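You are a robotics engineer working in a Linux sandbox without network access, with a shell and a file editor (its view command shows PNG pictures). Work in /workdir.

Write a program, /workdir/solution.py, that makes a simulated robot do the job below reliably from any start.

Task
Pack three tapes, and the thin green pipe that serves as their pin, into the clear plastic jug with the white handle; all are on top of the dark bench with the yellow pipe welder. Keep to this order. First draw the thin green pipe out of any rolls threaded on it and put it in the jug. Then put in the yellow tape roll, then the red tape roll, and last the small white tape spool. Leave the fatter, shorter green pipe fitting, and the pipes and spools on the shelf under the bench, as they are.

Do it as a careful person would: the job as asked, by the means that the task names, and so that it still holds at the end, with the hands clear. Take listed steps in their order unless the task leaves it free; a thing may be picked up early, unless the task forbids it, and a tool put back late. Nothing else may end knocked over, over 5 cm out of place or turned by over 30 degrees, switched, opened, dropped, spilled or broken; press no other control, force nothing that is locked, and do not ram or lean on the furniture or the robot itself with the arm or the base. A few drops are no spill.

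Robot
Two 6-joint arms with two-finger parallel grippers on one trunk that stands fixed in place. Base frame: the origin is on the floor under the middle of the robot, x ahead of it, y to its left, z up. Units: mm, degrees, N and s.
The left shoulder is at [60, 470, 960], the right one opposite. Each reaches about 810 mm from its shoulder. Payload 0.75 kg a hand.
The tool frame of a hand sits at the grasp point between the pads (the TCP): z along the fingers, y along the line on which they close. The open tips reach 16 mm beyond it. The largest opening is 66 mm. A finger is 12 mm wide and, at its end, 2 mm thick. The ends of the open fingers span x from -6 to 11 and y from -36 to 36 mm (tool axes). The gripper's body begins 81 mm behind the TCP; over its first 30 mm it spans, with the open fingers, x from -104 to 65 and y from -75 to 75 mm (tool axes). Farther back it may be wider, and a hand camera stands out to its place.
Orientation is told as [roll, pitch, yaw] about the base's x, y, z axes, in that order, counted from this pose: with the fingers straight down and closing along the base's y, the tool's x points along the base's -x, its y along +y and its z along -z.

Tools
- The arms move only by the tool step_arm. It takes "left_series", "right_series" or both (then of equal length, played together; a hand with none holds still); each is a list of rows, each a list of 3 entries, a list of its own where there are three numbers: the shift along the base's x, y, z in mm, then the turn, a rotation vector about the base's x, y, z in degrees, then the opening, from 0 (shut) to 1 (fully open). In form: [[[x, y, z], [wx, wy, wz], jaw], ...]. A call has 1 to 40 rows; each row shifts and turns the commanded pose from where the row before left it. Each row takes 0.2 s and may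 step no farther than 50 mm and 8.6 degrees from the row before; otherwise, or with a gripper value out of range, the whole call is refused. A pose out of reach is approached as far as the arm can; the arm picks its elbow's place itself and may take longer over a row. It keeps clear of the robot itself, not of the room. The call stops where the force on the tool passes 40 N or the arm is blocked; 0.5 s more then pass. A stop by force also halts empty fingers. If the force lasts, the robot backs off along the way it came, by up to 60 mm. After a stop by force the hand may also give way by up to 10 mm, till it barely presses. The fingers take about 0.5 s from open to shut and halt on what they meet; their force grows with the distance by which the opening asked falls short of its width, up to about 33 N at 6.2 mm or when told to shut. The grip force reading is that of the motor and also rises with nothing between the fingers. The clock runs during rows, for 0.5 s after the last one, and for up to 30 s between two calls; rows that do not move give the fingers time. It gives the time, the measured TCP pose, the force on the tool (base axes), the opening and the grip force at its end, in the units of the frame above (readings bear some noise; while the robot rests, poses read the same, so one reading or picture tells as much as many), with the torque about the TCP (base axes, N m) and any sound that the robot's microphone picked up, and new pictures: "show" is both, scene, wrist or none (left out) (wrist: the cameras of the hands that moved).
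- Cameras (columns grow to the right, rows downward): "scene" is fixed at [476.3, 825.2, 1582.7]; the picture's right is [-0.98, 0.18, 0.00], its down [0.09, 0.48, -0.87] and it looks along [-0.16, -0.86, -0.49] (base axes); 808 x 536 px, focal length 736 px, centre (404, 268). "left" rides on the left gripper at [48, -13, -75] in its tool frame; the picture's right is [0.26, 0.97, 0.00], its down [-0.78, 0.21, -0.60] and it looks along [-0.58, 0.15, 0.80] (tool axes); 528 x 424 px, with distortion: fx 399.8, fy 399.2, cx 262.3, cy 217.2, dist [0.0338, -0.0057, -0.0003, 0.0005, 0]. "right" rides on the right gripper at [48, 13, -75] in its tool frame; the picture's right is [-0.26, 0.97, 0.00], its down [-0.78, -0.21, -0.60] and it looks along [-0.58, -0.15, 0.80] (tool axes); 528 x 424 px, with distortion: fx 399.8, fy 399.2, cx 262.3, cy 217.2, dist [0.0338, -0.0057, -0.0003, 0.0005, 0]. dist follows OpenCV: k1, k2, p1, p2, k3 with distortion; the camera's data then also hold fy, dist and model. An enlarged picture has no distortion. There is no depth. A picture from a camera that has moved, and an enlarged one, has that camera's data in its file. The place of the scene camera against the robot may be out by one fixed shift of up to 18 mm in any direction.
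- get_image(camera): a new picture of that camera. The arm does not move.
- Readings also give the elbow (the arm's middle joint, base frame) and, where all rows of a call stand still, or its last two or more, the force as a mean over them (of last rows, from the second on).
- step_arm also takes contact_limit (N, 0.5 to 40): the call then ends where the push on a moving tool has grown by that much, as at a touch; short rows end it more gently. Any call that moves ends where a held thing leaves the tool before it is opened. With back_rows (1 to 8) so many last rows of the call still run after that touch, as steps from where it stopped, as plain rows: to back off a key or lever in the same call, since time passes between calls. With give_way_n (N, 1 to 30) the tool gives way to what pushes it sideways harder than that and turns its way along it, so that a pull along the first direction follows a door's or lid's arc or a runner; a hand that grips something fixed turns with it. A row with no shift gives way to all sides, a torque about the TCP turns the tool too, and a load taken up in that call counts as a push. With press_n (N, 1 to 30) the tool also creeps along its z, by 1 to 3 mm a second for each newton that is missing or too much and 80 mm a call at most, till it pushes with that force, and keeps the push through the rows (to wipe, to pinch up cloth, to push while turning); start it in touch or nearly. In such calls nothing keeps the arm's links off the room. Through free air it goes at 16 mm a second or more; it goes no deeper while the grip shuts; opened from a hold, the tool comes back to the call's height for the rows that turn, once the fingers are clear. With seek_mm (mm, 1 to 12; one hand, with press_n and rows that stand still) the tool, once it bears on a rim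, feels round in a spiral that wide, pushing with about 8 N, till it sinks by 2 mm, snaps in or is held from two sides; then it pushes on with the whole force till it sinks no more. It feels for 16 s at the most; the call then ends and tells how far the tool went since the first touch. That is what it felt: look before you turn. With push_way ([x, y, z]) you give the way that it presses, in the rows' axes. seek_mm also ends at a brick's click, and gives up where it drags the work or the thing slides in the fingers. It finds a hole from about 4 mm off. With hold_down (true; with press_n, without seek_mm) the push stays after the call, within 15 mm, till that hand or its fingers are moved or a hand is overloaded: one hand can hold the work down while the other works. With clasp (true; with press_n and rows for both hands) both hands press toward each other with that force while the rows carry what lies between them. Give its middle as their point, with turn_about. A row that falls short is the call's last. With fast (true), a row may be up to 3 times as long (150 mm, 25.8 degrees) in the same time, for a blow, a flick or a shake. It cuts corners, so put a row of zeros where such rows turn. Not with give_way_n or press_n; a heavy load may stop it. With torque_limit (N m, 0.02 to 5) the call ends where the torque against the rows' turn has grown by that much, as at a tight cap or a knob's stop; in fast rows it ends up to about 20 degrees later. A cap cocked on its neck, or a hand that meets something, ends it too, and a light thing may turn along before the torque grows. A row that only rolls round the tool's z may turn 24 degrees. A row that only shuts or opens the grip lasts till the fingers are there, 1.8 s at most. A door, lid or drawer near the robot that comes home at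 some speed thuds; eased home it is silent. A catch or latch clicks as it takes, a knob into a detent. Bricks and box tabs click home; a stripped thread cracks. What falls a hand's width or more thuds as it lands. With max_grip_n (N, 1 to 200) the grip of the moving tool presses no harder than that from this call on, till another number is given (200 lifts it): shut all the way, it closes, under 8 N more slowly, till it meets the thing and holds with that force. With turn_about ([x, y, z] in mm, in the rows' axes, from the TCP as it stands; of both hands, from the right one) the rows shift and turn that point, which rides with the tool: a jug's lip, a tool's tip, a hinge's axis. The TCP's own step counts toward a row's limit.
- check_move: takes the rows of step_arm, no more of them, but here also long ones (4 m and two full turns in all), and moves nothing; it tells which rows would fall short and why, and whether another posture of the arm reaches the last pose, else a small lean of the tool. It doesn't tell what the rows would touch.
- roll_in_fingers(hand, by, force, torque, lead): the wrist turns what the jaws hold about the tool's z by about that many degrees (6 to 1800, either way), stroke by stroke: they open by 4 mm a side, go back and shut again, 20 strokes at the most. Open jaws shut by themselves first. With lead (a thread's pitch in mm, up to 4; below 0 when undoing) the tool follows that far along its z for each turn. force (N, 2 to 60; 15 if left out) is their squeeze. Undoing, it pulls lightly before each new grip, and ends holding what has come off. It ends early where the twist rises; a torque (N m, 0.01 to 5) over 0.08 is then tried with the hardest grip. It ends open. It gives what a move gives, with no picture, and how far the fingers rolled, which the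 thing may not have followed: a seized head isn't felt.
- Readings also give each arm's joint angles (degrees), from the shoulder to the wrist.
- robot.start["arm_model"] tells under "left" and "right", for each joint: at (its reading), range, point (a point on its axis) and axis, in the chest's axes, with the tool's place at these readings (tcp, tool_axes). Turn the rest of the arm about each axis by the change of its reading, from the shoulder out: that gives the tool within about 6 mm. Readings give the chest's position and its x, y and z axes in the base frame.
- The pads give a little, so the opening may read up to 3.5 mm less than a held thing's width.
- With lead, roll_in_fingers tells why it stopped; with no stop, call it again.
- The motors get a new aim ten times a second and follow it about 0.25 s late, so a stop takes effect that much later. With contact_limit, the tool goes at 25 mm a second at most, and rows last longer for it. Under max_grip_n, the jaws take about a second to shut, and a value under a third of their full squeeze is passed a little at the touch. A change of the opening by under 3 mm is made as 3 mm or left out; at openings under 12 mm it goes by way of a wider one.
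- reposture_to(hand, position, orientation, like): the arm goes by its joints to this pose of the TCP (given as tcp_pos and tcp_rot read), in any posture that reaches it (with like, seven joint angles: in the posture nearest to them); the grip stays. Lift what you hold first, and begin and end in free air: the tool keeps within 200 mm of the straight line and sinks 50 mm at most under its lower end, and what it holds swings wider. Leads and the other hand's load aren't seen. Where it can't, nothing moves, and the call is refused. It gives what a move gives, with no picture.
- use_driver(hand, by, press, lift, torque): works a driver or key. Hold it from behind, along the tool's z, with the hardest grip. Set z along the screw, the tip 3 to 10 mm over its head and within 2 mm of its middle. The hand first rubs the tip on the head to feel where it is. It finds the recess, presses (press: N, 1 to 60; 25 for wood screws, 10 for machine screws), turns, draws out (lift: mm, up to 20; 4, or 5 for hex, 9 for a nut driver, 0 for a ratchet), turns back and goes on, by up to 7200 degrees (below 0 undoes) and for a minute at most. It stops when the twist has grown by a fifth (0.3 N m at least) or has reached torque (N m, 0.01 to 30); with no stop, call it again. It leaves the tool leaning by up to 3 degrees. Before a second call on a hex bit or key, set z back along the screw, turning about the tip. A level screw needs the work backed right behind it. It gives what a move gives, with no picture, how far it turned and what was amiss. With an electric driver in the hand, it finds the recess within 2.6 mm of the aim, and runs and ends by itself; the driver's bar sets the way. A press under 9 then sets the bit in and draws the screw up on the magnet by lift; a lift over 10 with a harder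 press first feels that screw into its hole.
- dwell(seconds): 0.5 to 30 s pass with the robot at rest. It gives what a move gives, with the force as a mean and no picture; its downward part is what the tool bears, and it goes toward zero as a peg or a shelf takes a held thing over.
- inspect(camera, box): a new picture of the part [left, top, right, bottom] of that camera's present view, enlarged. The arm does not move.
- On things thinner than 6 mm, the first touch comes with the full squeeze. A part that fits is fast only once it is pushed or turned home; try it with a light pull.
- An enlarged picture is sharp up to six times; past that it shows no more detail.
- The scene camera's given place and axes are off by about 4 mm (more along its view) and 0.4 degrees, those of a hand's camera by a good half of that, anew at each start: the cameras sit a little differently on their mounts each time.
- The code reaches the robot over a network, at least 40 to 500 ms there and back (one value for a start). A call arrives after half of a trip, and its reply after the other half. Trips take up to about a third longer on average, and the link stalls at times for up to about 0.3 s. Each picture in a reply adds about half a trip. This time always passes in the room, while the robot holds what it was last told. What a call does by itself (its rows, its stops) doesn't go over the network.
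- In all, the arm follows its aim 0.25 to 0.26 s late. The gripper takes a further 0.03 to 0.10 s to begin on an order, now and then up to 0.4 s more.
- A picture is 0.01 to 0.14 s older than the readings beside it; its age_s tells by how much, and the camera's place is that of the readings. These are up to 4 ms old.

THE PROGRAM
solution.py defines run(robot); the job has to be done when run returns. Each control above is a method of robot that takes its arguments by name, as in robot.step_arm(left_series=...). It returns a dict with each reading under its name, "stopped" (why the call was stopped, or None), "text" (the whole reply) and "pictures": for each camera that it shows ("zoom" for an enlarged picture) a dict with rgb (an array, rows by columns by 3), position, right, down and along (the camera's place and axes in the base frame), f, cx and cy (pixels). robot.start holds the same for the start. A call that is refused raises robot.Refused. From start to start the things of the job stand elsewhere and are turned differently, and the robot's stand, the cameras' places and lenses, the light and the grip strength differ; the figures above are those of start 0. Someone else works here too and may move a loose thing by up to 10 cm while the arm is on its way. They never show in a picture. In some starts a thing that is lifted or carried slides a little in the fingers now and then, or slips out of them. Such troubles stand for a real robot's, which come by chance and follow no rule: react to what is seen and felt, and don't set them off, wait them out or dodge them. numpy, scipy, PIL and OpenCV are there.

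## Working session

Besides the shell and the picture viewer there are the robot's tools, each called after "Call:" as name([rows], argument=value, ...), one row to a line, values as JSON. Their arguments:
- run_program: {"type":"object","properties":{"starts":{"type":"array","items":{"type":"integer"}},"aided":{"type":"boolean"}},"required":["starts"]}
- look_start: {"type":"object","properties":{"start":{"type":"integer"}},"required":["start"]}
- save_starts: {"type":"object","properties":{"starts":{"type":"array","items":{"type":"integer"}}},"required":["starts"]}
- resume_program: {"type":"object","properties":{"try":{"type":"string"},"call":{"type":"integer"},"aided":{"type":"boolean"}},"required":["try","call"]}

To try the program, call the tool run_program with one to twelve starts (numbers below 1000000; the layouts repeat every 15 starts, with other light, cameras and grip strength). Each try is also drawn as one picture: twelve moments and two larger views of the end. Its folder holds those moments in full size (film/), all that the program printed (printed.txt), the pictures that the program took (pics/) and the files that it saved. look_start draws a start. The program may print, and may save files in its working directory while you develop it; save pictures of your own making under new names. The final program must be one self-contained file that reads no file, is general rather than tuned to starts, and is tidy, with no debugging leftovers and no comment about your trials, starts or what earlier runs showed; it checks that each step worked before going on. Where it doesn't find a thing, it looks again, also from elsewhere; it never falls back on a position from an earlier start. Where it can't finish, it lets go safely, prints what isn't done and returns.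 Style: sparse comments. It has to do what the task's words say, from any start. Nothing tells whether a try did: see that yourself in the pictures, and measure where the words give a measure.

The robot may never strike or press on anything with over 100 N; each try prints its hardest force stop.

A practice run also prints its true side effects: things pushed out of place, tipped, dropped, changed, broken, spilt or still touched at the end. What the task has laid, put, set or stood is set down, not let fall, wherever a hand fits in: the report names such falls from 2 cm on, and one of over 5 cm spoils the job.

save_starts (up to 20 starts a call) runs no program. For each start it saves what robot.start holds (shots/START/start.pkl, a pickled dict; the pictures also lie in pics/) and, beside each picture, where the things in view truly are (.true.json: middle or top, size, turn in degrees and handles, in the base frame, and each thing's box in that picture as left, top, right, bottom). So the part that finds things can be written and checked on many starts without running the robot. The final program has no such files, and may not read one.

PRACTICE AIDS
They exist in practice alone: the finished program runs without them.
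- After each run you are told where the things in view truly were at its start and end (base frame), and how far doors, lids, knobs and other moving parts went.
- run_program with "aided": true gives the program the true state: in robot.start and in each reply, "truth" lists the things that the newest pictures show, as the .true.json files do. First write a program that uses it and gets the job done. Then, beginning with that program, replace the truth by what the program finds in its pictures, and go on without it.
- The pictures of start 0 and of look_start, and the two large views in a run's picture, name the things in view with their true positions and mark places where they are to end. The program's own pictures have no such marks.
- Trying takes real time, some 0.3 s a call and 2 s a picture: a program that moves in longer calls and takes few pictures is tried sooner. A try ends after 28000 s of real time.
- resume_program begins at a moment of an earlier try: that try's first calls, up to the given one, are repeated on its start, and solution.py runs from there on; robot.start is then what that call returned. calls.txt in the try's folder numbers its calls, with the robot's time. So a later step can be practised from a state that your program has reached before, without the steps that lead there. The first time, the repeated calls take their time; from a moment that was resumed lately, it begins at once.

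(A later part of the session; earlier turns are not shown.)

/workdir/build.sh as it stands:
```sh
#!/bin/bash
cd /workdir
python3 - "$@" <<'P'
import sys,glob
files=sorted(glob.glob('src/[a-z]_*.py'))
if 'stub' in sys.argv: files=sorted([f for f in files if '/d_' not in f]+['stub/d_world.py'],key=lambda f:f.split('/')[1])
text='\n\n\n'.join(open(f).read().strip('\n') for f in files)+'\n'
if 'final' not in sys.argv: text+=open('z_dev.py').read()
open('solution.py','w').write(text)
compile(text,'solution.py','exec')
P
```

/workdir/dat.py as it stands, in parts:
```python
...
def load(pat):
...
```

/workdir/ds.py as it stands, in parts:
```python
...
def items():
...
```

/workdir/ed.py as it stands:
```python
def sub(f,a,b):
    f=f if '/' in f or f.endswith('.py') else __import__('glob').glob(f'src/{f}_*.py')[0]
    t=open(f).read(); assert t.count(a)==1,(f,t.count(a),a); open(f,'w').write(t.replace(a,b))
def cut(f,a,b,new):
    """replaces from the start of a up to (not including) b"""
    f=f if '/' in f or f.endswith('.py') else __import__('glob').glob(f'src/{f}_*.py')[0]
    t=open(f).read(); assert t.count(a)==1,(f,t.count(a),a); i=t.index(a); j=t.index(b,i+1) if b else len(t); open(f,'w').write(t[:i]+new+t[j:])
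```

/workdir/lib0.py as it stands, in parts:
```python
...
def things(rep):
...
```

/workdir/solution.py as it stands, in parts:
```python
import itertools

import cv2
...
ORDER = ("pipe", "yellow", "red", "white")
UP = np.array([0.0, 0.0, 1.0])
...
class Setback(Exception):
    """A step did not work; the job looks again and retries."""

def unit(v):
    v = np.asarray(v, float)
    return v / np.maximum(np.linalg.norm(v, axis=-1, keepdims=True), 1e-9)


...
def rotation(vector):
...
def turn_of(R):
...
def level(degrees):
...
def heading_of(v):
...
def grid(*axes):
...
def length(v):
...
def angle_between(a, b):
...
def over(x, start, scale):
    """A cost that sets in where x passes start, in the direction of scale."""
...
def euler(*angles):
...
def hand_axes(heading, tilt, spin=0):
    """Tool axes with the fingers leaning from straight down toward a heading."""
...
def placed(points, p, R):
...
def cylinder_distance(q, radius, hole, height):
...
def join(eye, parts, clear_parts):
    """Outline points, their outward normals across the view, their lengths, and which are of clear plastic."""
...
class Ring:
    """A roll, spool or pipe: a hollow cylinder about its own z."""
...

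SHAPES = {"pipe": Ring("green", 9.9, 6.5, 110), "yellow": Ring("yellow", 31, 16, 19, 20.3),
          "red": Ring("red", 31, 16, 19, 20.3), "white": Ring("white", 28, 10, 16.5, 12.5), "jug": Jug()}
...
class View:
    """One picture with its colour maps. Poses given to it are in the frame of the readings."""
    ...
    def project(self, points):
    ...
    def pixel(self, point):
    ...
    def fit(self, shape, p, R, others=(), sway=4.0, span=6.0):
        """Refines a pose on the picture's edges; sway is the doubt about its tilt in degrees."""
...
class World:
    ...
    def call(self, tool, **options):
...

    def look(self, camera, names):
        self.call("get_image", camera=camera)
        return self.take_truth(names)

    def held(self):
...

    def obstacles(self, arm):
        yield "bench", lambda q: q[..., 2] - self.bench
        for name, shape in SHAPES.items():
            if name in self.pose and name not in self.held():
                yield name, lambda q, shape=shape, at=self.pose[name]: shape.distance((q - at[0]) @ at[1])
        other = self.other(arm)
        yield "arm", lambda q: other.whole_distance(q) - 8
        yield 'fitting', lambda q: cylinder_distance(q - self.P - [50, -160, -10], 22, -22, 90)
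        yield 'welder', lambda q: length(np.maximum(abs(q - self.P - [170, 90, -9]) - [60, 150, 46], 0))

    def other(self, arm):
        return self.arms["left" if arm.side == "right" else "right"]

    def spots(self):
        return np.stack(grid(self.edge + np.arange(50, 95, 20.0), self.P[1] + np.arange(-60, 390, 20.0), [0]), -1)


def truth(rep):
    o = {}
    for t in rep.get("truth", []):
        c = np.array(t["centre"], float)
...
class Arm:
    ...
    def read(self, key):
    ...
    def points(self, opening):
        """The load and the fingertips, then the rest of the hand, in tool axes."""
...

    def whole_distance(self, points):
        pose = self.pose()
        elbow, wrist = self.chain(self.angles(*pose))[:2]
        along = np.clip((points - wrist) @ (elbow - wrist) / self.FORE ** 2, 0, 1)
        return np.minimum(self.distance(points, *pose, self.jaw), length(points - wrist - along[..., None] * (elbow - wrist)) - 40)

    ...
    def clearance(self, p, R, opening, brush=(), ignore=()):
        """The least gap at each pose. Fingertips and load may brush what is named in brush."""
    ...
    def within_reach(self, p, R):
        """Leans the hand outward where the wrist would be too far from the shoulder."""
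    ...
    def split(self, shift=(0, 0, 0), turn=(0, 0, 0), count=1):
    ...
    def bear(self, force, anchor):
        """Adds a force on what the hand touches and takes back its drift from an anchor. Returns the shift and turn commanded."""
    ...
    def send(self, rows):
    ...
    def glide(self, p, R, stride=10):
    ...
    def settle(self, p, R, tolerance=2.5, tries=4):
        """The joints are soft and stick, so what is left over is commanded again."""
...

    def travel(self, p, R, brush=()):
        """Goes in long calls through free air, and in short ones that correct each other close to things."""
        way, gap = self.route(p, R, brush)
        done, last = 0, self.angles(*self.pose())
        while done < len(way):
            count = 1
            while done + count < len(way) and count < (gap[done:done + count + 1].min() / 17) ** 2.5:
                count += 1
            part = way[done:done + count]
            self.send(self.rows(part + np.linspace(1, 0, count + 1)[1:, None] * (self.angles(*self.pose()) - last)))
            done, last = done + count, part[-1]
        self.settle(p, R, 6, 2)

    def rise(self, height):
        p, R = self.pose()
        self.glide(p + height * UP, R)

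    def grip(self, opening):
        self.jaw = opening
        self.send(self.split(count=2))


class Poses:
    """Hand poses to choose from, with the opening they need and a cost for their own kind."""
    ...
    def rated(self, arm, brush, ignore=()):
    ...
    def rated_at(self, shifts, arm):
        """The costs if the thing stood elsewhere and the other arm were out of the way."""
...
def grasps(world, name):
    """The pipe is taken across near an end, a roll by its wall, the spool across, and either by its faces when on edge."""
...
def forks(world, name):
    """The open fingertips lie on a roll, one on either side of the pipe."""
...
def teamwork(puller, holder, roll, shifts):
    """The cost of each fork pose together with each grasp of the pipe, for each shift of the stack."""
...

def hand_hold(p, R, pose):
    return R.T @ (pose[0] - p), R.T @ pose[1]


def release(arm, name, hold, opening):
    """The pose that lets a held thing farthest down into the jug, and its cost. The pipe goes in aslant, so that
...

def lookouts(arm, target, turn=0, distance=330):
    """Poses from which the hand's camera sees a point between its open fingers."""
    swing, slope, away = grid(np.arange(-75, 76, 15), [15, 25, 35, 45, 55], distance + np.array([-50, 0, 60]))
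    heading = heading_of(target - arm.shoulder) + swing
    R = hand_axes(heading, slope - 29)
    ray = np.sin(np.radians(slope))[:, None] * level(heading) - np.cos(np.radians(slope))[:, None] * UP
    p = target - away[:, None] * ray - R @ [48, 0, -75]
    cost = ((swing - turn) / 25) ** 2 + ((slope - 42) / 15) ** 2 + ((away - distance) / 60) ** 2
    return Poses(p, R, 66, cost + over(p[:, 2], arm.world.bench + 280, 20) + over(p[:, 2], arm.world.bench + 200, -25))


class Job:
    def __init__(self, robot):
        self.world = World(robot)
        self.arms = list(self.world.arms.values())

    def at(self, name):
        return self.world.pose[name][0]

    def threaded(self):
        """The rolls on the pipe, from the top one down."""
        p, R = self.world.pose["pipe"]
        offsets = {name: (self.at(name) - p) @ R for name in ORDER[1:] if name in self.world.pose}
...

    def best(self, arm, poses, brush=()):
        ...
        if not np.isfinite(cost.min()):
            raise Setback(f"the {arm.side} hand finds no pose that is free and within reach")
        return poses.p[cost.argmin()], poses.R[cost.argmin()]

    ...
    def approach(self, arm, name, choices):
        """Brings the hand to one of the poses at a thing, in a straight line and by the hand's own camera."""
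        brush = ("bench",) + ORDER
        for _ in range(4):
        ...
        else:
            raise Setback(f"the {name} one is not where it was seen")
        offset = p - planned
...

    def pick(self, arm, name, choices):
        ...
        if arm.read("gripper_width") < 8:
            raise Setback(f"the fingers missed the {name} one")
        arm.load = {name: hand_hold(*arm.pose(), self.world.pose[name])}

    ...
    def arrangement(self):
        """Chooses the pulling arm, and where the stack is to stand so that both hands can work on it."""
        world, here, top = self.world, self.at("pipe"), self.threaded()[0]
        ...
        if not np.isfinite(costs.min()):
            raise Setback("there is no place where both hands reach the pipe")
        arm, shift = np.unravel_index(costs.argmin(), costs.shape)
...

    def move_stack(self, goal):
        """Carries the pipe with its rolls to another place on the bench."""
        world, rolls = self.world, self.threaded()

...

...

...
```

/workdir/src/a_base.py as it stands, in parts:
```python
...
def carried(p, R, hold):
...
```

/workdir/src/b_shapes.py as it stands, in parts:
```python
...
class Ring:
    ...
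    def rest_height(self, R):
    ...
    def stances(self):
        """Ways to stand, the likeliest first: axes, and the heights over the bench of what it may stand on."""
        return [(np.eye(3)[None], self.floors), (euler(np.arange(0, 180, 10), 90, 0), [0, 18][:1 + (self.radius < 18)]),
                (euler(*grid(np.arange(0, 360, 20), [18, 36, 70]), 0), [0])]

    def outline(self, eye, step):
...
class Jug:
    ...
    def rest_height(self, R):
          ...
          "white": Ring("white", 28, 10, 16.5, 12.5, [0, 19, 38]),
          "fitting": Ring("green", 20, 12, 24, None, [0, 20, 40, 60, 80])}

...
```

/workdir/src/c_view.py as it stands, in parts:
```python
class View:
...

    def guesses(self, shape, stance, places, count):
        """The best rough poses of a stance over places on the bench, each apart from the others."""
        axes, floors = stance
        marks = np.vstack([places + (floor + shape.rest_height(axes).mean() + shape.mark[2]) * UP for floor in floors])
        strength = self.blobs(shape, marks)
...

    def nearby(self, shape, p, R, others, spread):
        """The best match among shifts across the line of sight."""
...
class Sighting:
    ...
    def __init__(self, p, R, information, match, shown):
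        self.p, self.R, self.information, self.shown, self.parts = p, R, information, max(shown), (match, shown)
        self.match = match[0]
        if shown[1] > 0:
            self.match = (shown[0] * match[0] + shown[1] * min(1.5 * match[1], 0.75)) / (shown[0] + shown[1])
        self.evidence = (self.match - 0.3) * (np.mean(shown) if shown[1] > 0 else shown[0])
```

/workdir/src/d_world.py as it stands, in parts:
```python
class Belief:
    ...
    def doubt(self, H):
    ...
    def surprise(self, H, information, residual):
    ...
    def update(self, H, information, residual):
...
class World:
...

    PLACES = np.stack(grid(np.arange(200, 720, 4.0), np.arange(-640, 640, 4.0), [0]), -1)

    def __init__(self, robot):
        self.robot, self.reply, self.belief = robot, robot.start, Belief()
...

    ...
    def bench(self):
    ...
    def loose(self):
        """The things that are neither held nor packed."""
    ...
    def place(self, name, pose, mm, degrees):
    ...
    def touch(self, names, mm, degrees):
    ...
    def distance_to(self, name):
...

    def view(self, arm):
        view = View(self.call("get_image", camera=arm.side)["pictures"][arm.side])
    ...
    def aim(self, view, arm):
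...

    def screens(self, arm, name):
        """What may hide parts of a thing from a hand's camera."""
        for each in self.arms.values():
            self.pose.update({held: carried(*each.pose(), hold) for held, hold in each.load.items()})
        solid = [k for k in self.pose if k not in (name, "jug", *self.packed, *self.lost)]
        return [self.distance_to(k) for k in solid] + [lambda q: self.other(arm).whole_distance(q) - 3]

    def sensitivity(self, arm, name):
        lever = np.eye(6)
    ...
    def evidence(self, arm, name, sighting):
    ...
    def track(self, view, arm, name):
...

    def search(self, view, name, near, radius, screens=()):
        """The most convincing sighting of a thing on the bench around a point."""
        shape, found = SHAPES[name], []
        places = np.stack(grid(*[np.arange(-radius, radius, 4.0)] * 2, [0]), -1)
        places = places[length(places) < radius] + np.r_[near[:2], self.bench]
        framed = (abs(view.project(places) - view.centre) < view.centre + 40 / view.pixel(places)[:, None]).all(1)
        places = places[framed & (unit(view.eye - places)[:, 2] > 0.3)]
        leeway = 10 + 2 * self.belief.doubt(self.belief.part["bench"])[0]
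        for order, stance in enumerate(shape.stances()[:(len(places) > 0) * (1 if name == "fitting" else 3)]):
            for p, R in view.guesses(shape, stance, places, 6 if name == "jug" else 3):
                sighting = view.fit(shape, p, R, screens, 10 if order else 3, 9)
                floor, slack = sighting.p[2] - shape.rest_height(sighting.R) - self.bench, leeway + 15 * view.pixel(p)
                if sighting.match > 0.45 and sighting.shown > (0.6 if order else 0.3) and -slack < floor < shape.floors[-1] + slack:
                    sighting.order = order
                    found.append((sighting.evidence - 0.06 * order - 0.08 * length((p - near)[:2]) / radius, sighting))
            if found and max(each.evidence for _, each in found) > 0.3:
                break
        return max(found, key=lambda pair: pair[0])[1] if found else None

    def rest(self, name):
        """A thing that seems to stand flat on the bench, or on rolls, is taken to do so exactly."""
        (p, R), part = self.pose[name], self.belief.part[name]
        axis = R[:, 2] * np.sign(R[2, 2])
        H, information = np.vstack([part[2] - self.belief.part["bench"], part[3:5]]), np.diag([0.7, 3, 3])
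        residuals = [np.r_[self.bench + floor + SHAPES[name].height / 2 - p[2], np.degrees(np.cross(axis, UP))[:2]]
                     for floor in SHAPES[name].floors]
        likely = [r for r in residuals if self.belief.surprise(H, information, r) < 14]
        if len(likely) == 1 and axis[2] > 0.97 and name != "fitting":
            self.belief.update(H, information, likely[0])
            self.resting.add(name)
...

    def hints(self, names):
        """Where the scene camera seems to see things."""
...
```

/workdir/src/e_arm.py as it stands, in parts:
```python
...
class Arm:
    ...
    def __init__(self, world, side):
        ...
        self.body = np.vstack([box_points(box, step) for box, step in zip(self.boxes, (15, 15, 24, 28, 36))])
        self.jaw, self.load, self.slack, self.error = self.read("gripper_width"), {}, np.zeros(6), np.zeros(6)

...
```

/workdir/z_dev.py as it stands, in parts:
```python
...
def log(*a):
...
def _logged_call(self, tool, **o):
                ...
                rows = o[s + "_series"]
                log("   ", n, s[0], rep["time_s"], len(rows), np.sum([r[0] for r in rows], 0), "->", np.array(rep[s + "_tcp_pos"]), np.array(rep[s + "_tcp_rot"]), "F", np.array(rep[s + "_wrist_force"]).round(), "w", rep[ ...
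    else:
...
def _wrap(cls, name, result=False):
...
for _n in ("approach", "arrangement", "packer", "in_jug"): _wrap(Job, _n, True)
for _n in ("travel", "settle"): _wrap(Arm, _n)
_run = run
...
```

View /workdir/tmp/m.png

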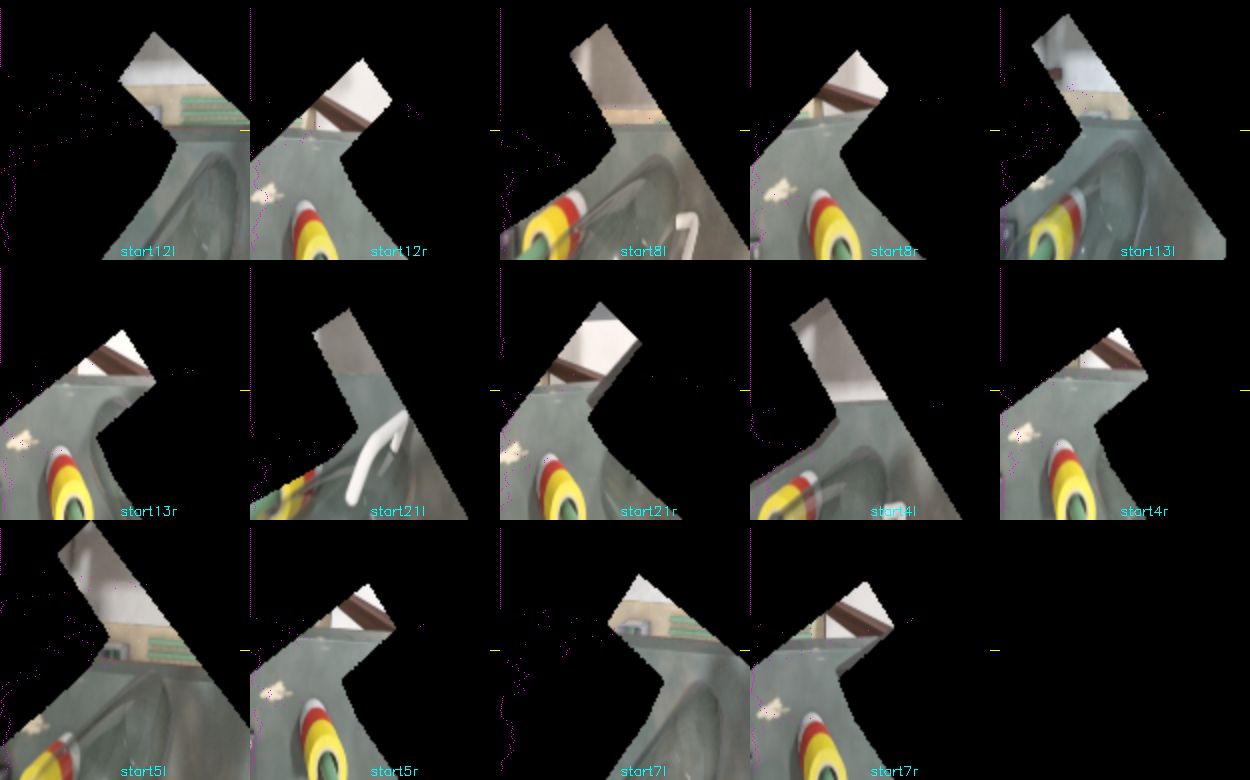

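```bash
cd /workdir && python3 - <<'E'
from ed import *
sub('c','min(1.5 * match[1], 0.75)','min(2 * match[1], 0.75)')
sub('c','''self.p, self.R, self.information, self.shown, self.parts = p, R, information, max(shown), (match, shown)''','''self.p, self.R, self.information = p, R, information
        self.shown = np.mean(shown) if shown[1] > 0 else shown[0]''')
sub('c','''(self.match - 0.3) * (np.mean(shown) if shown[1] > 0 else shown[0])''','''(self.match - 0.3) * self.shown''')
sub('d','''    PLACES = np.stack(grid(np.arange(200, 720, 4.0), np.arange(-640, 640, 4.0), [0]), -1)

''','')
cut('d','    def obstacles(','    def view(','''    def obstacles(self, arm):
        """Behind the things the bench is taken to be full of tools. The fitting sits on a stand."""
        other = self.other(arm)
        yield "bench", lambda q: q[..., 2] - self.bench - (SHAPES["jug"].height if "jug" in self.lost else 0)
        yield "tools", lambda q: length(np.maximum(q[..., ::2] * [-1, 1] + [self.back, -self.bench - 100], 0))
        yield "arm", lambda q: other.whole_distance(q) - 8
        for pose in other.claims:
            yield "claim", lambda q, pose=pose: other.whole_distance(q, pose) - 25
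        for name in self.loose():
            if name == "fitting" and name in self.pose:
                yield name, lambda q: cylinder_distance(q - self.pose["fitting"][0] + 88 * UP, 26, -26, 200)
            elif name in self.pose:
                yield name, self.distance_to(name)

    def spots(self):
        """Places beside the stack, no nearer to the bench's edge than it or the jug stands."""
        (x, y, z), jug = self.pose["pipe"][0], self.pose["jug"][0]
        return np.stack(grid(np.arange(x, max(min(x, jug[0] - 12), x - 45) - 1, -15), y + np.arange(-60, 370, 20.0), [z]), -1)

''')
cut('d','    def screens(','    def sensitivity(','''    def screens(self, arm, name):
        """What may hide parts of a thing from a hand's camera."""
        for each in self.arms.values():
            self.pose.update({thing: carried(*each.pose(), hold) for thing, hold in each.load.items()})
        solid = [k for k in self.pose if k not in (name, "jug", *self.packed, *self.lost)]
        return [self.distance_to(k) for k in solid] + [lambda q: self.other(arm).whole_distance(q) - 3]

''')
cut('d','    def search(','    def rest(','''    def search(self, view, name, near, radius, screens=()):
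        """The most convincing sighting of a thing on the bench around a point, or in the jug there."""
        shape, found = SHAPES[name], []
        places = np.stack(grid(*[np.arange(-radius, radius, 4.0)] * 2, [0]), -1)
        places = places[length(places) < radius] + np.r_[near[:2], self.bench]
        framed = (abs(view.project(places) - view.centre) < view.centre + 40 / view.pixel(places)[:, None]).all(1)
        places = places[framed & (unit(view.eye - places)[:, 2] > 0.3)]
        leeway = 10 + 2 * self.belief.doubt(self.belief.part["bench"])[0]
        for order, (axes, floors) in enumerate(shape.stances() if len(places) else ()):
            floors = [0, 20, 40, 60] if radius < SHAPES["jug"].radius else floors
            for p, R in view.guesses(shape, axes, floors, places, 6 if name == "jug" else 3):
                sighting = view.fit(shape, p, R, screens, 10 if order else 3, 9)
                floor, slack = sighting.p[2] - shape.rest_height(sighting.R) - self.bench, leeway + 15 * view.pixel(p)
                if -slack < floor < max(floors) + 20 * (order > 0) + slack and self.convincing(view, name, sighting, order):
                    found.append((sighting.evidence - 0.06 * order - 0.08 * length((p - near)[:2]) / radius, sighting))
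            if any(each.evidence > 0.3 for _, each in found):
                break
        return max(found, key=lambda pair: pair[0])[1] if found else None

    def convincing(self, view, name, sighting, order):
        """Many bright strips look like the spool's side, and the two green things look like each other."""
        if name == "white" and abs(unit(view.eye - sighting.p) @ sighting.R[:, 2]) < 0.4:
            return False
        twin = {"pipe": "fitting", "fitting": "pipe"}.get(name)
        if twin in self.pose and twin not in self.lost and self.distance_to(twin)(sighting.p) < 20:
            return False
        return sighting.match > 0.54 and sighting.shown > (0.6 if order or name == "fitting" else 0.4 if name == "jug" else 0.28)

''')
cut('d','    def look(','    def hints(','''    def beneath(self, name):
        p = self.pose[name][0]
        return [k for k in ORDER[1:] if k in self.loose() and k in self.pose and length((self.pose[k][0] - p)[:2]) < 25
                and self.pose[k][0][2] < p[2] - 8]

    def suppose_beneath(self, name):
        """A roll that lies high is taken to hide those that come later and have not been seen."""
        p, R = self.pose[name]
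        for later in ORDER[ORDER.index(name) + 1:]:
            p = p - 18 * UP
            if p[2] > self.bench and later in self.lost and abs(R[2, 2]) > 0.95:
                self.place(later, (p, np.eye(3)), 5, 3)

    def sight(self, view, arm, name, near):
        """Follows a known thing in a picture. Seeks it where it ought to show and does not, or where it is wanted."""
        if name in self.pose:
            sighting = self.track(view, arm, name)
            if sighting.match > 0.48 and sighting.shown > 0.22 and self.belief.surprise(*self.evidence(arm, name, sighting)) < 25:
                return sighting
            if sighting.shown > 0.55 and name not in self.lost and name != "fitting":
                self.lost.update([name, *self.beneath(name)])
                near = near or (self.pose[name][0], 135)
        sighting = near and self.search(view, name, *near, self.screens(arm, name))
        if sighting:
            self.lost.update(self.beneath(name) if name in self.pose else ())
            self.place(name, (sighting.p, sighting.R), 40, 15)
        return sighting

    def look(self, arm, **wanted):
        """Takes a picture with a hand's camera and returns the things seen. Wanted ones come with a point and a radius."""
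        view, seen = self.view(arm), []
        for name in sorted(self.loose(), key=lambda name: name in self.lost):
            sighting = self.sight(view, arm, name, wanted.get(name))
            if sighting:
                self.belief.update(*self.evidence(arm, name, sighting))
                if name not in self.resting:
                    self.rest(name)
                self.aim(view, arm)
                self.lost.discard(name)
                self.back = max(self.back, self.pose[name][0][0] + {"jug": 65, "fitting": 0}.get(name, 100))
                if name in ORDER[1:]:
                    self.suppose_beneath(name)
                seen.append(name)
        for name in arm.load:
            sighting = self.track_held(view, arm, name)
            if sighting.match > 0.5 and sighting.shown > 0.25:
                arm.load[name] = held(*arm.pose(), (sighting.p, sighting.R))
                seen.append(name)
        return seen

    def track_held(self, view, arm, name):
        shape, screens = SHAPES[name], self.screens(arm, name)
        p, R = self.pose[name]
        return view.fit(shape, view.nearby(shape, p, R, screens, 4), R, screens, 10)

    def in_jug(self, name):
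        p, R = self.pose["jug"]
        offset = (self.pose[name][0] - p) @ R
        return length(offset[:2]) < SHAPES["jug"].radius - 8 and offset[2] < SHAPES["jug"].height / 2 - 20

''')
cut('d','    def hints(',None,'''    def hint(self, name):
        """Where the scene camera seems to see a thing."""
        view = View(self.call("get_image", camera="scene")["pictures"]["scene"])
        sighting = self.search(view, name, np.array([430.0, 0, 0]), 420)
        return sighting and sighting.p
''')
sub('c','''    def guesses(self, shape, stance, places, count):
        """The best rough poses of a stance over places on the bench, each apart from the others."""
        axes, floors = stance
''','''    def guesses(self, shape, axes, floors, places, count):
        """The best rough poses over places on the bench, each apart from the others."""
''')
sub('b','''        return [(np.eye(3)[None], self.floors), (euler(np.arange(0, 180, 10), 90, 0), [0, 18][:1 + (self.radius < 18)]),
                (euler(*grid(np.arange(0, 360, 20), [18, 36, 70]), 0), [0])]
''','''        slim = self.height > 2 * self.radius
        return [(np.eye(3)[None], self.floors), (euler(np.arange(0, 180, 10), 90, 0), [0, 18] if slim else [0]),
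                (euler(*grid(np.arange(0, 360, 20), [30, 50, 72] if slim else [18, 36, 65]), 0), [0])]
''')
sub('b','''SHAPES = {''','''class Fitting(Ring):
    def stances(self):
        return super().stances()[:1]


SHAPES = {''')
sub('b','"fitting": Ring(','"fitting": Fitting(')
sub('e','''    def whole_distance(self, points):
        pose = self.pose()
''','''    def whole_distance(self, points, pose=None):
        pose = pose or self.pose()
''')
sub('e','''self.jaw, self.load, self.slack, self.error = self.read("gripper_width"), {}, np.zeros(6), np.zeros(6)''','''self.jaw, self.load, self.claims = self.read("gripper_width"), {}, []
        self.slack, self.error = np.zeros(6), np.zeros(6)''')
cut('e','    def rise(','    def grip(','''    def shift(self, way, tolerance=8):
        p, R = self.pose()
        self.settle(p + way, self.within_reach(p + way, R), tolerance, 2)

    def withdraw(self):
        """Leaves whatever the hand is among, by the freest way up or back."""
        p, R = self.pose()
        ways = unit(np.array([[0.2], [0.7], [2], [20]]) * UP - R[:, 2])
        at = (p + np.arange(15, 76, 15)[:, None, None] * ways).reshape(-1, 3)
        gaps = self.clearance(at, np.tile(R, (len(at), 1, 1)), self.jaw).reshape(-1, len(ways))
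        self.shift(60 * ways[np.minimum(gaps, 15).sum(0).argmax()], 15)

''')
cut('f','def hand_hold(','def release(','')
cut('f','def lookouts(',None,'''def lookouts(arm, target, turn=0, distance=330):
    """Poses from which the hand's camera sees a point between its open fingers."""
    swing, slope, away = grid(np.arange(-75, 76, 15), [15, 25, 35, 45, 55], distance + np.array([-50, 0, 60, 130]))
    heading = heading_of(target - arm.shoulder) + swing
    R = hand_axes(heading, slope - 27)
    ray = np.sin(np.radians(slope))[:, None] * level(heading) - np.cos(np.radians(slope))[:, None] * UP
    p = target - away[:, None] * ray - R @ [48, 0, -75]
    cost = ((swing - turn) / 25) ** 2 + ((slope - 42) / 15) ** 2 + ((away - distance) / 60) ** 2
    return Poses(p, R, 66, cost + over(p[:, 2], arm.world.bench + 280, 20) + over(p[:, 2], arm.world.bench + 200, -25))


def path_into_jug(arm, name, hold, opening):
    """The pose over the jug's rim and the one at which a held thing is let go."""
    _, p, R = release(arm, name, hold, opening)
    if p is None:
        raise Setback(f"the {arm.side} hand cannot reach into the jug")
    tips = np.vstack([placed(SHAPES[name].points, *hold), arm.points(opening)[0]])
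    lowest = tips[(tips @ R[2]).argmin()]
    lift = max(arm.world.bench + SHAPES["jug"].height + 25 - (p + R @ lowest)[2], 0) * UP
    axes = arm.within_reach(p + lift, R)
    return (p + lift + (R - axes) @ lowest, axes), (p, R)
''')
E
cat > src/g_job.py <<'E'
class Job:
    def __init__(self, robot):
        self.world = World(robot)
        self.arms = list(self.world.arms.values())

    def at(self, name):
        return self.world.pose[name][0]

    def threaded(self):
        """The rolls on the pipe, from the top one down."""
        p, R = self.world.pose["pipe"]
        offsets = {name: (self.at(name) - p) @ R for name in ORDER[1:] if name in self.world.pose}
        names = [name for name, q in offsets.items() if length(q[:2]) < 18 and abs(q[2]) < 60]
        return sorted(names, key=lambda name: -self.at(name)[2])

    def best(self, arm, poses, brush=(), ignore=()):
        cost = poses.rated(arm, brush, ignore)
        if not np.isfinite(cost.min()):
            raise Setback(f"the {arm.side} hand finds no pose that is free and within reach")
        return poses.p[cost.argmin()], poses.R[cost.argmin()]

    def watch(self, arm, target, turn=0, distance=330):
        p, R = self.best(arm, lookouts(arm, target, turn, distance))
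        if length(p - arm.pose()[0]) > 25 or arm.jaw < 66:
            arm.travel(p, R, jaw=66)

    def make_room(self, arm, claims, target):
        """Sends the other arm where it can watch a point and is clear of the poses that this one is to take."""
        arm.claims = claims + [(p + 90 * UP, arm.within_reach(p + 90 * UP, R)) for p, R in claims if p[2] < self.world.bench + 130]
        try:
            self.watch(self.world.other(arm), target, distance=370)
        finally:
            arm.claims = []

    def haunts(self, name):
        """Where to look for a thing, and how far to swing the view round."""
        known = self.world.pose.get(name)
        if known:
            yield known[0], 0
        hint = self.world.hint(name)
        if hint is not None:
            yield hint, 0
        for turn in (40, -40) if known else ():
            yield known[0], turn
        for turn, y in itertools.product((0, 35), (-120, 100, -330, 300)):
            yield np.array([430, y, self.world.bench + 40]), turn

    def find(self, name):
        for target, turn in self.haunts(name):
            free = sorted((arm for arm in self.arms if not arm.load), key=lambda arm: length(target - arm.shoulder))
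            for arm in free[:2 if name in self.world.pose else 1]:
                with contextlib.suppress(Setback):
                    self.watch(arm, target, turn)
                wanted = {other: (target, 230) for other in (name, "fitting", "pipe") if other in self.world.lost or other == name}
                if name in self.world.look(arm, **wanted):
                    return
        raise Unfinished(f"the {name} one is nowhere to be seen")

    def approach(self, arm, name, choices, ignore=()):
        """Brings the hand to one of the poses at a thing, in a straight line and by the hand's own camera."""
        world, brush = self.world, ("bench",) + ORDER
        for _ in range(4):
            poses, planned = choices(), self.at(name)
            p, R = self.best(arm, poses, brush, ignore)
            backs = unit(np.array([[0.3], [0.8], [2], [9]]) * UP - R[:, 2])
            views = Poses(p + 52 * backs, np.tile(R, (4, 1, 1)), poses.opening, np.arange(4.0) / 2)
            back = (self.best(arm, views, brush, ignore)[0] - p) / 52
            arm.travel(p + 52 * back, R, jaw=poses.opening)
            if name not in world.look(arm, **{name: (planned, 135)}):
                world.lost.add(name)
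                raise Setback(f"the {name} one is not where it was seen")
            offset, planned = p - planned, self.at(name)
            if length(planned + offset - p) < 14:
                arm.settle(planned + offset + 24 * back, R, 2.5, 3)
                world.look(arm)
                if name not in world.lost and length(self.at(name) - planned) < 8:
                    p = self.at(name) + offset
                    arm.glide(p + 11 * back, R, 6)
                    arm.settle(p, R, 2, 2)
                    return
                arm.shift(40 * back)
        raise Setback(f"the {name} one does not stay where it was seen")

    def pick(self, arm, name, choices, ignore=()):
        self.approach(arm, name, choices, ignore)
        arm.grip(0)
        self.world.touch([name], 4, 3)
        if arm.read("gripper_width") < 8:
            raise Setback(f"the fingers missed the {name} one")
        arm.load = {name: held(*arm.pose(), self.world.pose[name])}

    def let_go(self, arm, opening):
        for name, hold in arm.load.items():
            self.world.place(name, carried(*arm.pose(), hold), 6, 5)
        arm.load = {}
        arm.grip(opening)

    def arrangement(self):
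        """Chooses the pulling arm, and where the stack is to stand so that both hands can work on it."""
        world, here, top = self.world, self.at("pipe"), self.threaded()[0]
        costs = [teamwork(arm, world.other(arm), top, np.zeros((1, 3))).min() for arm in self.arms]
        if min(costs) < 6:
            return self.arms[np.argmin(costs)], np.zeros(3)
        shifts = np.vstack([np.zeros(3), world.spots() - here])
        gaps = world.distance_to("jug")(here + np.linspace(0, 1, 12)[:, None, None] * shifts)
        effort = 2.0 * shifts.any(1) + length(shifts) / 200 + 3 * (gaps.min(0) < min(45, gaps[0, 0] - 1)) + over(gaps[-1], 80, -20)
        costs = np.array([effort + teamwork(arm, world.other(arm), top, shifts).min((1, 2)) for arm in self.arms])
        if not np.isfinite(costs.min()):
            raise Setback("there is no place where both hands reach the pipe")
        arm, shift = np.unravel_index(costs.argmin(), costs.shape)
        return self.arms[arm], shifts[shift]

    def move_stack(self, goal):
        """Carries the pipe with its rolls to another place on the bench."""
        world, rolls = self.world, self.threaded()

        def choices(arm):
            poses = grasps(world, "pipe")
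            there = poses.rated_at((goal - self.at("pipe"))[None], arm)[0]
            tilts = (poses.R[:, :, 2] @ world.pose["pipe"][1][:, 2]).round(2)
            poses.cost = poses.cost + np.where(tilts[:, None] == tilts, there, np.inf).min(1)
            return poses

        def ends(p, R):
            turns = rotation(np.arange(-120, 121, 10)[:, None] * UP)
            return Poses(goal + turns @ (p - self.at("pipe")), turns @ R, 20, np.linspace(-1, 1, len(turns)) ** 2)

        arm = min(self.arms, key=lambda arm: choices(arm).rated_at(np.zeros((1, 3)), arm).min())
        grasp = self.best(arm, choices(arm), ("bench",) + ORDER, ("arm",))
        self.make_room(arm, [grasp, self.best(arm, ends(*grasp), ("bench",), ORDER + ("arm",))], goal)
        self.pick(arm, "pipe", lambda: choices(arm))
        arm.load.update({name: held(*arm.pose(), world.pose[name]) for name in rolls})
        p, R = self.best(arm, ends(*arm.pose()), ("bench",))
        arm.shift(18 * UP, 4)
        arm.travel(p + 20 * UP, R, ("bench",))
        arm.glide(p + 7 * UP, R, 5)
        arm.settle(p - 2 * UP, R, 2.5, 2)
        self.let_go(arm, 40)
        arm.shift(45 * UP)
        world.look(arm)

    def draw_pipe(self, puller, holder):
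        """One hand holds the rolls down while the other pulls."""
        world, top = self.world, self.threaded()[0]
        here = np.zeros((1, 3))

        def fork_choices():
            poses = forks(world, top)
            poses.cost = teamwork(puller, holder, top, here)[0].min(1)
            return poses

        def pull_choices():
            poses, costs = grasps(world, "pipe"), teamwork(puller, holder, top, here)[0]
            poses.cost = costs[angle_between(forks(world, top).R[:, :, 2], holder.pose()[1][:, 2]).argmin()]
            return poses

        self.make_room(holder, [self.best(holder, fork_choices(), ("bench",) + ORDER, ("arm",))], self.at("pipe"))
        self.approach(holder, top, fork_choices)
        rest = holder.pose()
        preload = holder.bear(-8 * UP, rest)
        self.pick(puller, "pipe", pull_choices, ("arm",))
        start = puller.pose()
        preload += holder.bear(-7 * UP, rest)
        for pull in range(4, 29, 4):
            if pull in (16, 24):
                preload += holder.bear(-5 * UP, rest)
            puller.bear(4 * UP, start)
            if puller.pose()[0][2] > start[0][2] + 21:
                break
        for lift in (45, 80):
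            if puller.pose()[0][2] < start[0][2] + lift - 8:
                puller.glide(start[0] + lift * UP, start[1], 8)
        world.look(holder)
        puller.shift(unit((start[0] - rest[0] - 60 * start[1][:, 2]) * [1, 1, 0]) * 60 + 15 * UP, 15)
        holder.send(holder.split(*-preload, 3))
        holder.slack = np.zeros(6)
        holder.shift(25 * UP)
        holder.shift(-30 * rest[1][:, 2])
        world.touch(self.threaded() or ORDER[1:], 4, 3)
        world.look(holder)

    def put_in_jug(self, arm, name):
        world, opening = self.world, min(float(arm.read("gripper_width")) + 10, 66)
        watcher = world.other(arm)
        for _ in range(4):
            world.look(arm)
            planned, hold = self.at("jug"), arm.load[name]
            above, inside = path_into_jug(arm, name, hold, opening)
            self.make_room(arm, [above, inside], planned)
            arm.travel(*above)
            seen = world.look(watcher, jug=(planned, 135)) + world.look(arm)
            if "jug" not in seen or "jug" in world.lost:
                self.find("jug")
            slid = length(placed(SHAPES[name].points, *hold) - placed(SHAPES[name].points, *arm.load[name])).max()
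            if length(self.at("jug") - planned) < 12 and slid < 8:
                break
        else:
            raise Setback("the jug does not stay where it was seen")
        (top, axes), (p, R), moved = above, inside, self.at("jug") - planned
        arm.settle(top + moved, axes, 3, 2)
        count = int(length(p - top) / 38) + 1
        for s in np.arange(1, count + 1) / count:
            arm.glide(top + moved + s * (p - top), rotation(s * turn_of(R @ axes.T)) @ axes, 13)
        arm.settle(p + moved, R, 4, 1)
        self.let_go(arm, opening)
        world.lost.add(name)
        arm.send(arm.split(count=2))
        arm.shift(35 * UP, 15)
        arm.shift(max(top[2] - arm.pose()[0][2], 25) * UP, 15)

    def confirm(self, arm, name):
        """A thing that was let go in the jug counts as packed unless it is seen outside."""
        world = self.world
        for eye, radius in ((arm, 50), (world.other(arm), 50), (world.other(arm), 200)):
            if name in world.look(eye, **{name: (self.at("jug"), radius)}):
                return world.in_jug(name)
        return True

    def packer(self, name):
        hold = np.array([0, 23.5, 12]), np.eye(3)
        return min(self.arms, key=lambda arm: grasps(self.world, name).rated_at(np.zeros((1, 3)), arm).min()
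                   + 2 * release(arm, "yellow", hold, 24)[0])

    def fetch(self, name):
        """Ends with the thing in a hand, and returns that arm."""
        world = self.world
        if name == "pipe" and self.threaded():
            arm, shift = self.arrangement()
            if shift.any():
                self.move_stack(self.at("pipe") + shift)
                arm = self.arrangement()[0]
            self.draw_pipe(arm, world.other(arm))
            return arm
        arm = self.packer(name)
        grasp = self.best(arm, grasps(world, name), ("bench",) + ORDER, ("arm",))
        self.make_room(arm, [grasp, *path_into_jug(arm, name, held(*grasp, world.pose[name]), 24)], self.at("jug"))
        self.pick(arm, name, lambda: grasps(world, name))
        arm.shift(30 * UP)
        return arm

    def recover(self):
        raise Unfinished("setback")

    def pack(self, name):
        world = self.world
        for _ in range(8):
            try:
                for thing in ("jug", name) + ORDER[1:2] * (name == "pipe"):
                    if thing in world.lost:
                        self.find(thing)
                if world.in_jug(name):
                    return
                arm = self.fetch(name)
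                self.put_in_jug(arm, name)
                if self.confirm(arm, name):
                    return
            except Setback:
                self.recover()
        raise Unfinished(f"the {name} one could not be got into the jug")

    def run(self):
        try:
            self.find("yellow")
            for name in ORDER:
                self.pack(name)
                self.world.packed.append(name)
        except Unfinished as reason:
            print(f"Not packed: {', '.join(ORDER[len(self.world.packed):])} ({reason}).")


def run(robot):
    Job(robot).run()
E
python3 - <<'E'
from ed import *
sub('a','import itertools\n','import contextlib\nimport itertools\n')
sub('a','''def unit(v):''','''class Unfinished(Exception):
    """The job cannot go on."""


def unit(v):''')
sub('e','''    def travel(self, p, R, brush=()):
        """Goes in long calls through free air, and in short ones that correct each other close to things."""
''','''    def travel(self, p, R, brush=(), jaw=None):
        """Goes in long calls through free air, and in short ones that correct each other close to things."""
        self.jaw = jaw or self.jaw
''')
sub('d','return sighting and sighting.p','return sighting.p if sighting else None')
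t=open('z_dev.py').read()
t=t.replace('''for _n in ("travel", "settle"): _wrap(Arm, _n)''','''for _n in ("travel", "settle", "bear", "withdraw"): _wrap(Arm, _n)
_wrap(Job, "make_room"); _wrap(Job, "confirm", True); _wrap(World, "hint", True)
_look, _fit = World.look, View.fit
def _logged_look(self, arm, **w):
    seen = _look(self, arm, **w)
    tilt = lambda R: angle_between(R[:, 2] * np.sign(R[2, 2]), UP)
    log("     saw", *["%s%d,%d,%d/%d%s" % (n[0], *self.pose[n][0], tilt(self.pose[n][1]), "" if n in self.resting else "*") for n in seen], "lost", "".join(sorted(n[0] for n in self.lost)), "b%.0f" % self.bench, "err", arm.error, *["%s%s/%d" % (n[0], h[0], angle_between(h[1][:, 2] * np.sign(h[1][2, 2]), UP)) for n, h in arm.load.items()])
    return seen
World.look = _logged_look''')
open('z_dev.py','w').write(t)
E
./build.sh && wc -l solution.py
```

```text
1370 solution.py
```

Call:
run_program(starts=[12,8,21], aided=true)

```text
start 12: the program ran to its end; ended at 228 s after 177 calls; force stops 0; side effects: none; picture: runs/012_start12/film.png
truly, at the start (base frame, mm): short water pipe middle [439.0, -140.0, 915.0], turned -90.0 degrees; plastic jug middle [427.0, 169.0, 935.0], turned -3.0 degrees; insulating tape middle [440.0, -140.0, 904.0], turned 90.0 degrees; insulating tape middle [440.0, -140.0, 885.0], turned 90.0 degrees; thread tape middle [438.0, -140.0, 868.0], turned 90.0 degrees; pipe socket fitting middle [488.0, -300.0, 908.0], turned -90.0 degrees
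truly, at the end (base frame, mm): short water pipe middle [400.0, 176.0, 906.0], turned -39.0 degrees; plastic jug middle [427.0, 168.0, 935.0], turned -2.0 degrees; insulating tape middle [393.0, 159.0, 873.0], turned -155.0 degrees; insulating tape middle [429.0, 162.0, 894.0], turned 78.0 degrees; thread tape middle [434.0, 161.0, 918.0], turned 64.0 degrees; pipe welder switch middle [550.0, 75.0, 903.0], turned to -0.0 degrees (shut 0.0, open 50.0); pipe welder middle [608.0, -50.0, 906.0], turned -90.0 degrees; pipe welder cord middle [747.0, 156.0, 877.0]
truly, parts that move: pipe welder switch turns from 0 (shut) to 50 (open) degrees: -0 at the start, -0 to -0 on the way, -0 at the end; hose seals drawer slides from 0 (shut) to 179 (open) mm: 0 at the start, 0 to 0 on the way, 0 at the end

start 8: the program ran to its end; ended at 61 s after 50 calls; force stops 0; side effects: nipple is still touched; picture: runs/012_start8/film.png
truly, at the start (base frame, mm): short water pipe middle [388.0, -140.0, 915.0], turned -90.0 degrees; plastic jug middle [370.0, 59.0, 935.0], turned 95.0 degrees; insulating tape middle [390.0, -140.0, 904.0], turned 90.0 degrees; insulating tape middle [390.0, -140.0, 885.0], turned 90.0 degrees; thread tape middle [388.0, -140.0, 868.0], turned 90.0 degrees; pipe socket fitting middle [438.0, -300.0, 908.0], turned -90.0 degrees; plumbing rag middle [362.0, -499.0, 869.0], its own corners [[361.0, -448.0, 861.0], [358.0, -454.0, 862.0], [337.0, -464.0, 861.0], [325.0, -457.0, 861.0]], 28% lying open
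truly, at the end (base frame, mm): short water pipe middle [426.0, -189.0, 1013.0], turned -91.0 degrees; plastic jug middle [370.0, 59.0, 935.0], turned 95.0 degrees; insulating tape middle [393.0, -139.0, 904.0], turned 88.0 degrees; insulating tape middle [393.0, -139.0, 885.0], turned 88.0 degrees; thread tape middle [391.0, -139.0, 868.0], turned 88.0 degrees; pipe socket fitting middle [438.0, -300.0, 908.0], turned -90.0 degrees; pipe welder middle [558.0, -50.0, 906.0], turned -90.0 degrees; pipe welder switch middle [500.0, 75.0, 903.0], turned to -0.0 degrees (shut 0.0, open 50.0); plumbing rag middle [362.0, -499.0, 869.0], its own corners [[361.0, -448.0, 861.0], [358.0, -454.0, 862.0], [337.0, -464.0, 861.0], [325.0, -457.0, 861.0]], 28% lying open; hose seals drawer middle [683.0, -100.0, 1400.0], slid to 0.0 (shut 0.0, open 179.0); tile wedges drawer middle [683.0, -300.0, 1400.0], slid to 0.0 (shut 0.0, open 179.0)
truly, parts that move: pipe welder switch turns from 0 (shut) to 50 (open) degrees: -0 at the start, -0 to -0 on the way, -0 at the end; hose seals drawer slides from 0 (shut) to 179 (open) mm: 0 at the start, 0 to 0 on the way, 0 at the end; tile wedges drawer slides from 0 (shut) to 179 (open) mm: 0 at the start, 0 to 0 on the way, 0 at the end
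Not packed: pipe, yellow, red, white (setback).

start 21: the program ran to its end; ended at 33 s after 15 calls; force stops 0; side effects: jug was pushed out of place; jug is still touched; jug does not stay where it was left; picture: runs/012_start21/film.png
truly, at the start (base frame, mm): short water pipe middle [338.0, -140.0, 915.0], turned -90.0 degrees; plastic jug middle [335.0, 30.0, 935.0], turned 144.0 degrees; insulating tape middle [340.0, -140.0, 904.0], turned 90.0 degrees; insulating tape middle [340.0, -140.0, 885.0], turned 90.0 degrees; thread tape middle [338.0, -140.0, 868.0], turned 90.0 degrees; pipe socket fitting middle [388.0, -300.0, 908.0], turned -90.0 degrees; plumbing rag middle [312.0, -499.0, 869.0], its own corners [[311.0, -448.0, 861.0], [308.0, -454.0, 862.0], [287.0, -464.0, 861.0], [275.0, -457.0, 861.0]], 28% lying open; test pump lever middle [488.0, -646.0, 1131.0], turned to -0.0 degrees (shut 0.0, open 26.0); pipe welder middle [508.0, -50.0, 906.0], turned -90.0 degrees
truly, at the end (base frame, mm): short water pipe middle [316.0, -201.0, 915.0], turned -155.0 degrees; plastic jug middle [376.0, -167.0, 935.0], turned 158.0 degrees; insulating tape middle [316.0, -203.0, 904.0], turned 25.0 degrees; insulating tape middle [317.0, -203.0, 885.0], turned 25.0 degrees; thread tape middle [316.0, -201.0, 868.0], turned 25.0 degrees; pipe welder middle [508.0, -50.0, 906.0], turned -90.0 degrees; pipe socket fitting middle [388.0, -300.0, 908.0], turned -90.0 degrees; pipe welder switch middle [450.0, 75.0, 903.0], turned to -0.0 degrees (shut 0.0, open 50.0); plumbing rag middle [312.0, -499.0, 869.0], its own corners [[311.0, -448.0, 861.0], [308.0, -454.0, 862.0], [287.0, -464.0, 861.0], [275.0, -457.0, 861.0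]], 28% lying open; pipe welder cord middle [647.0, 156.0, 877.0]
truly, parts that move: test pump lever turns from 0 (shut) to 26 (open) degrees: -0 at the start, -0 to -0 on the way, -0 at the end; pipe welder switch turns from 0 (shut) to 50 (open) degrees: -0 at the start, -0 to -0 on the way, -0 at the end
Not packed: pipe, yellow, red, white (setback).
```

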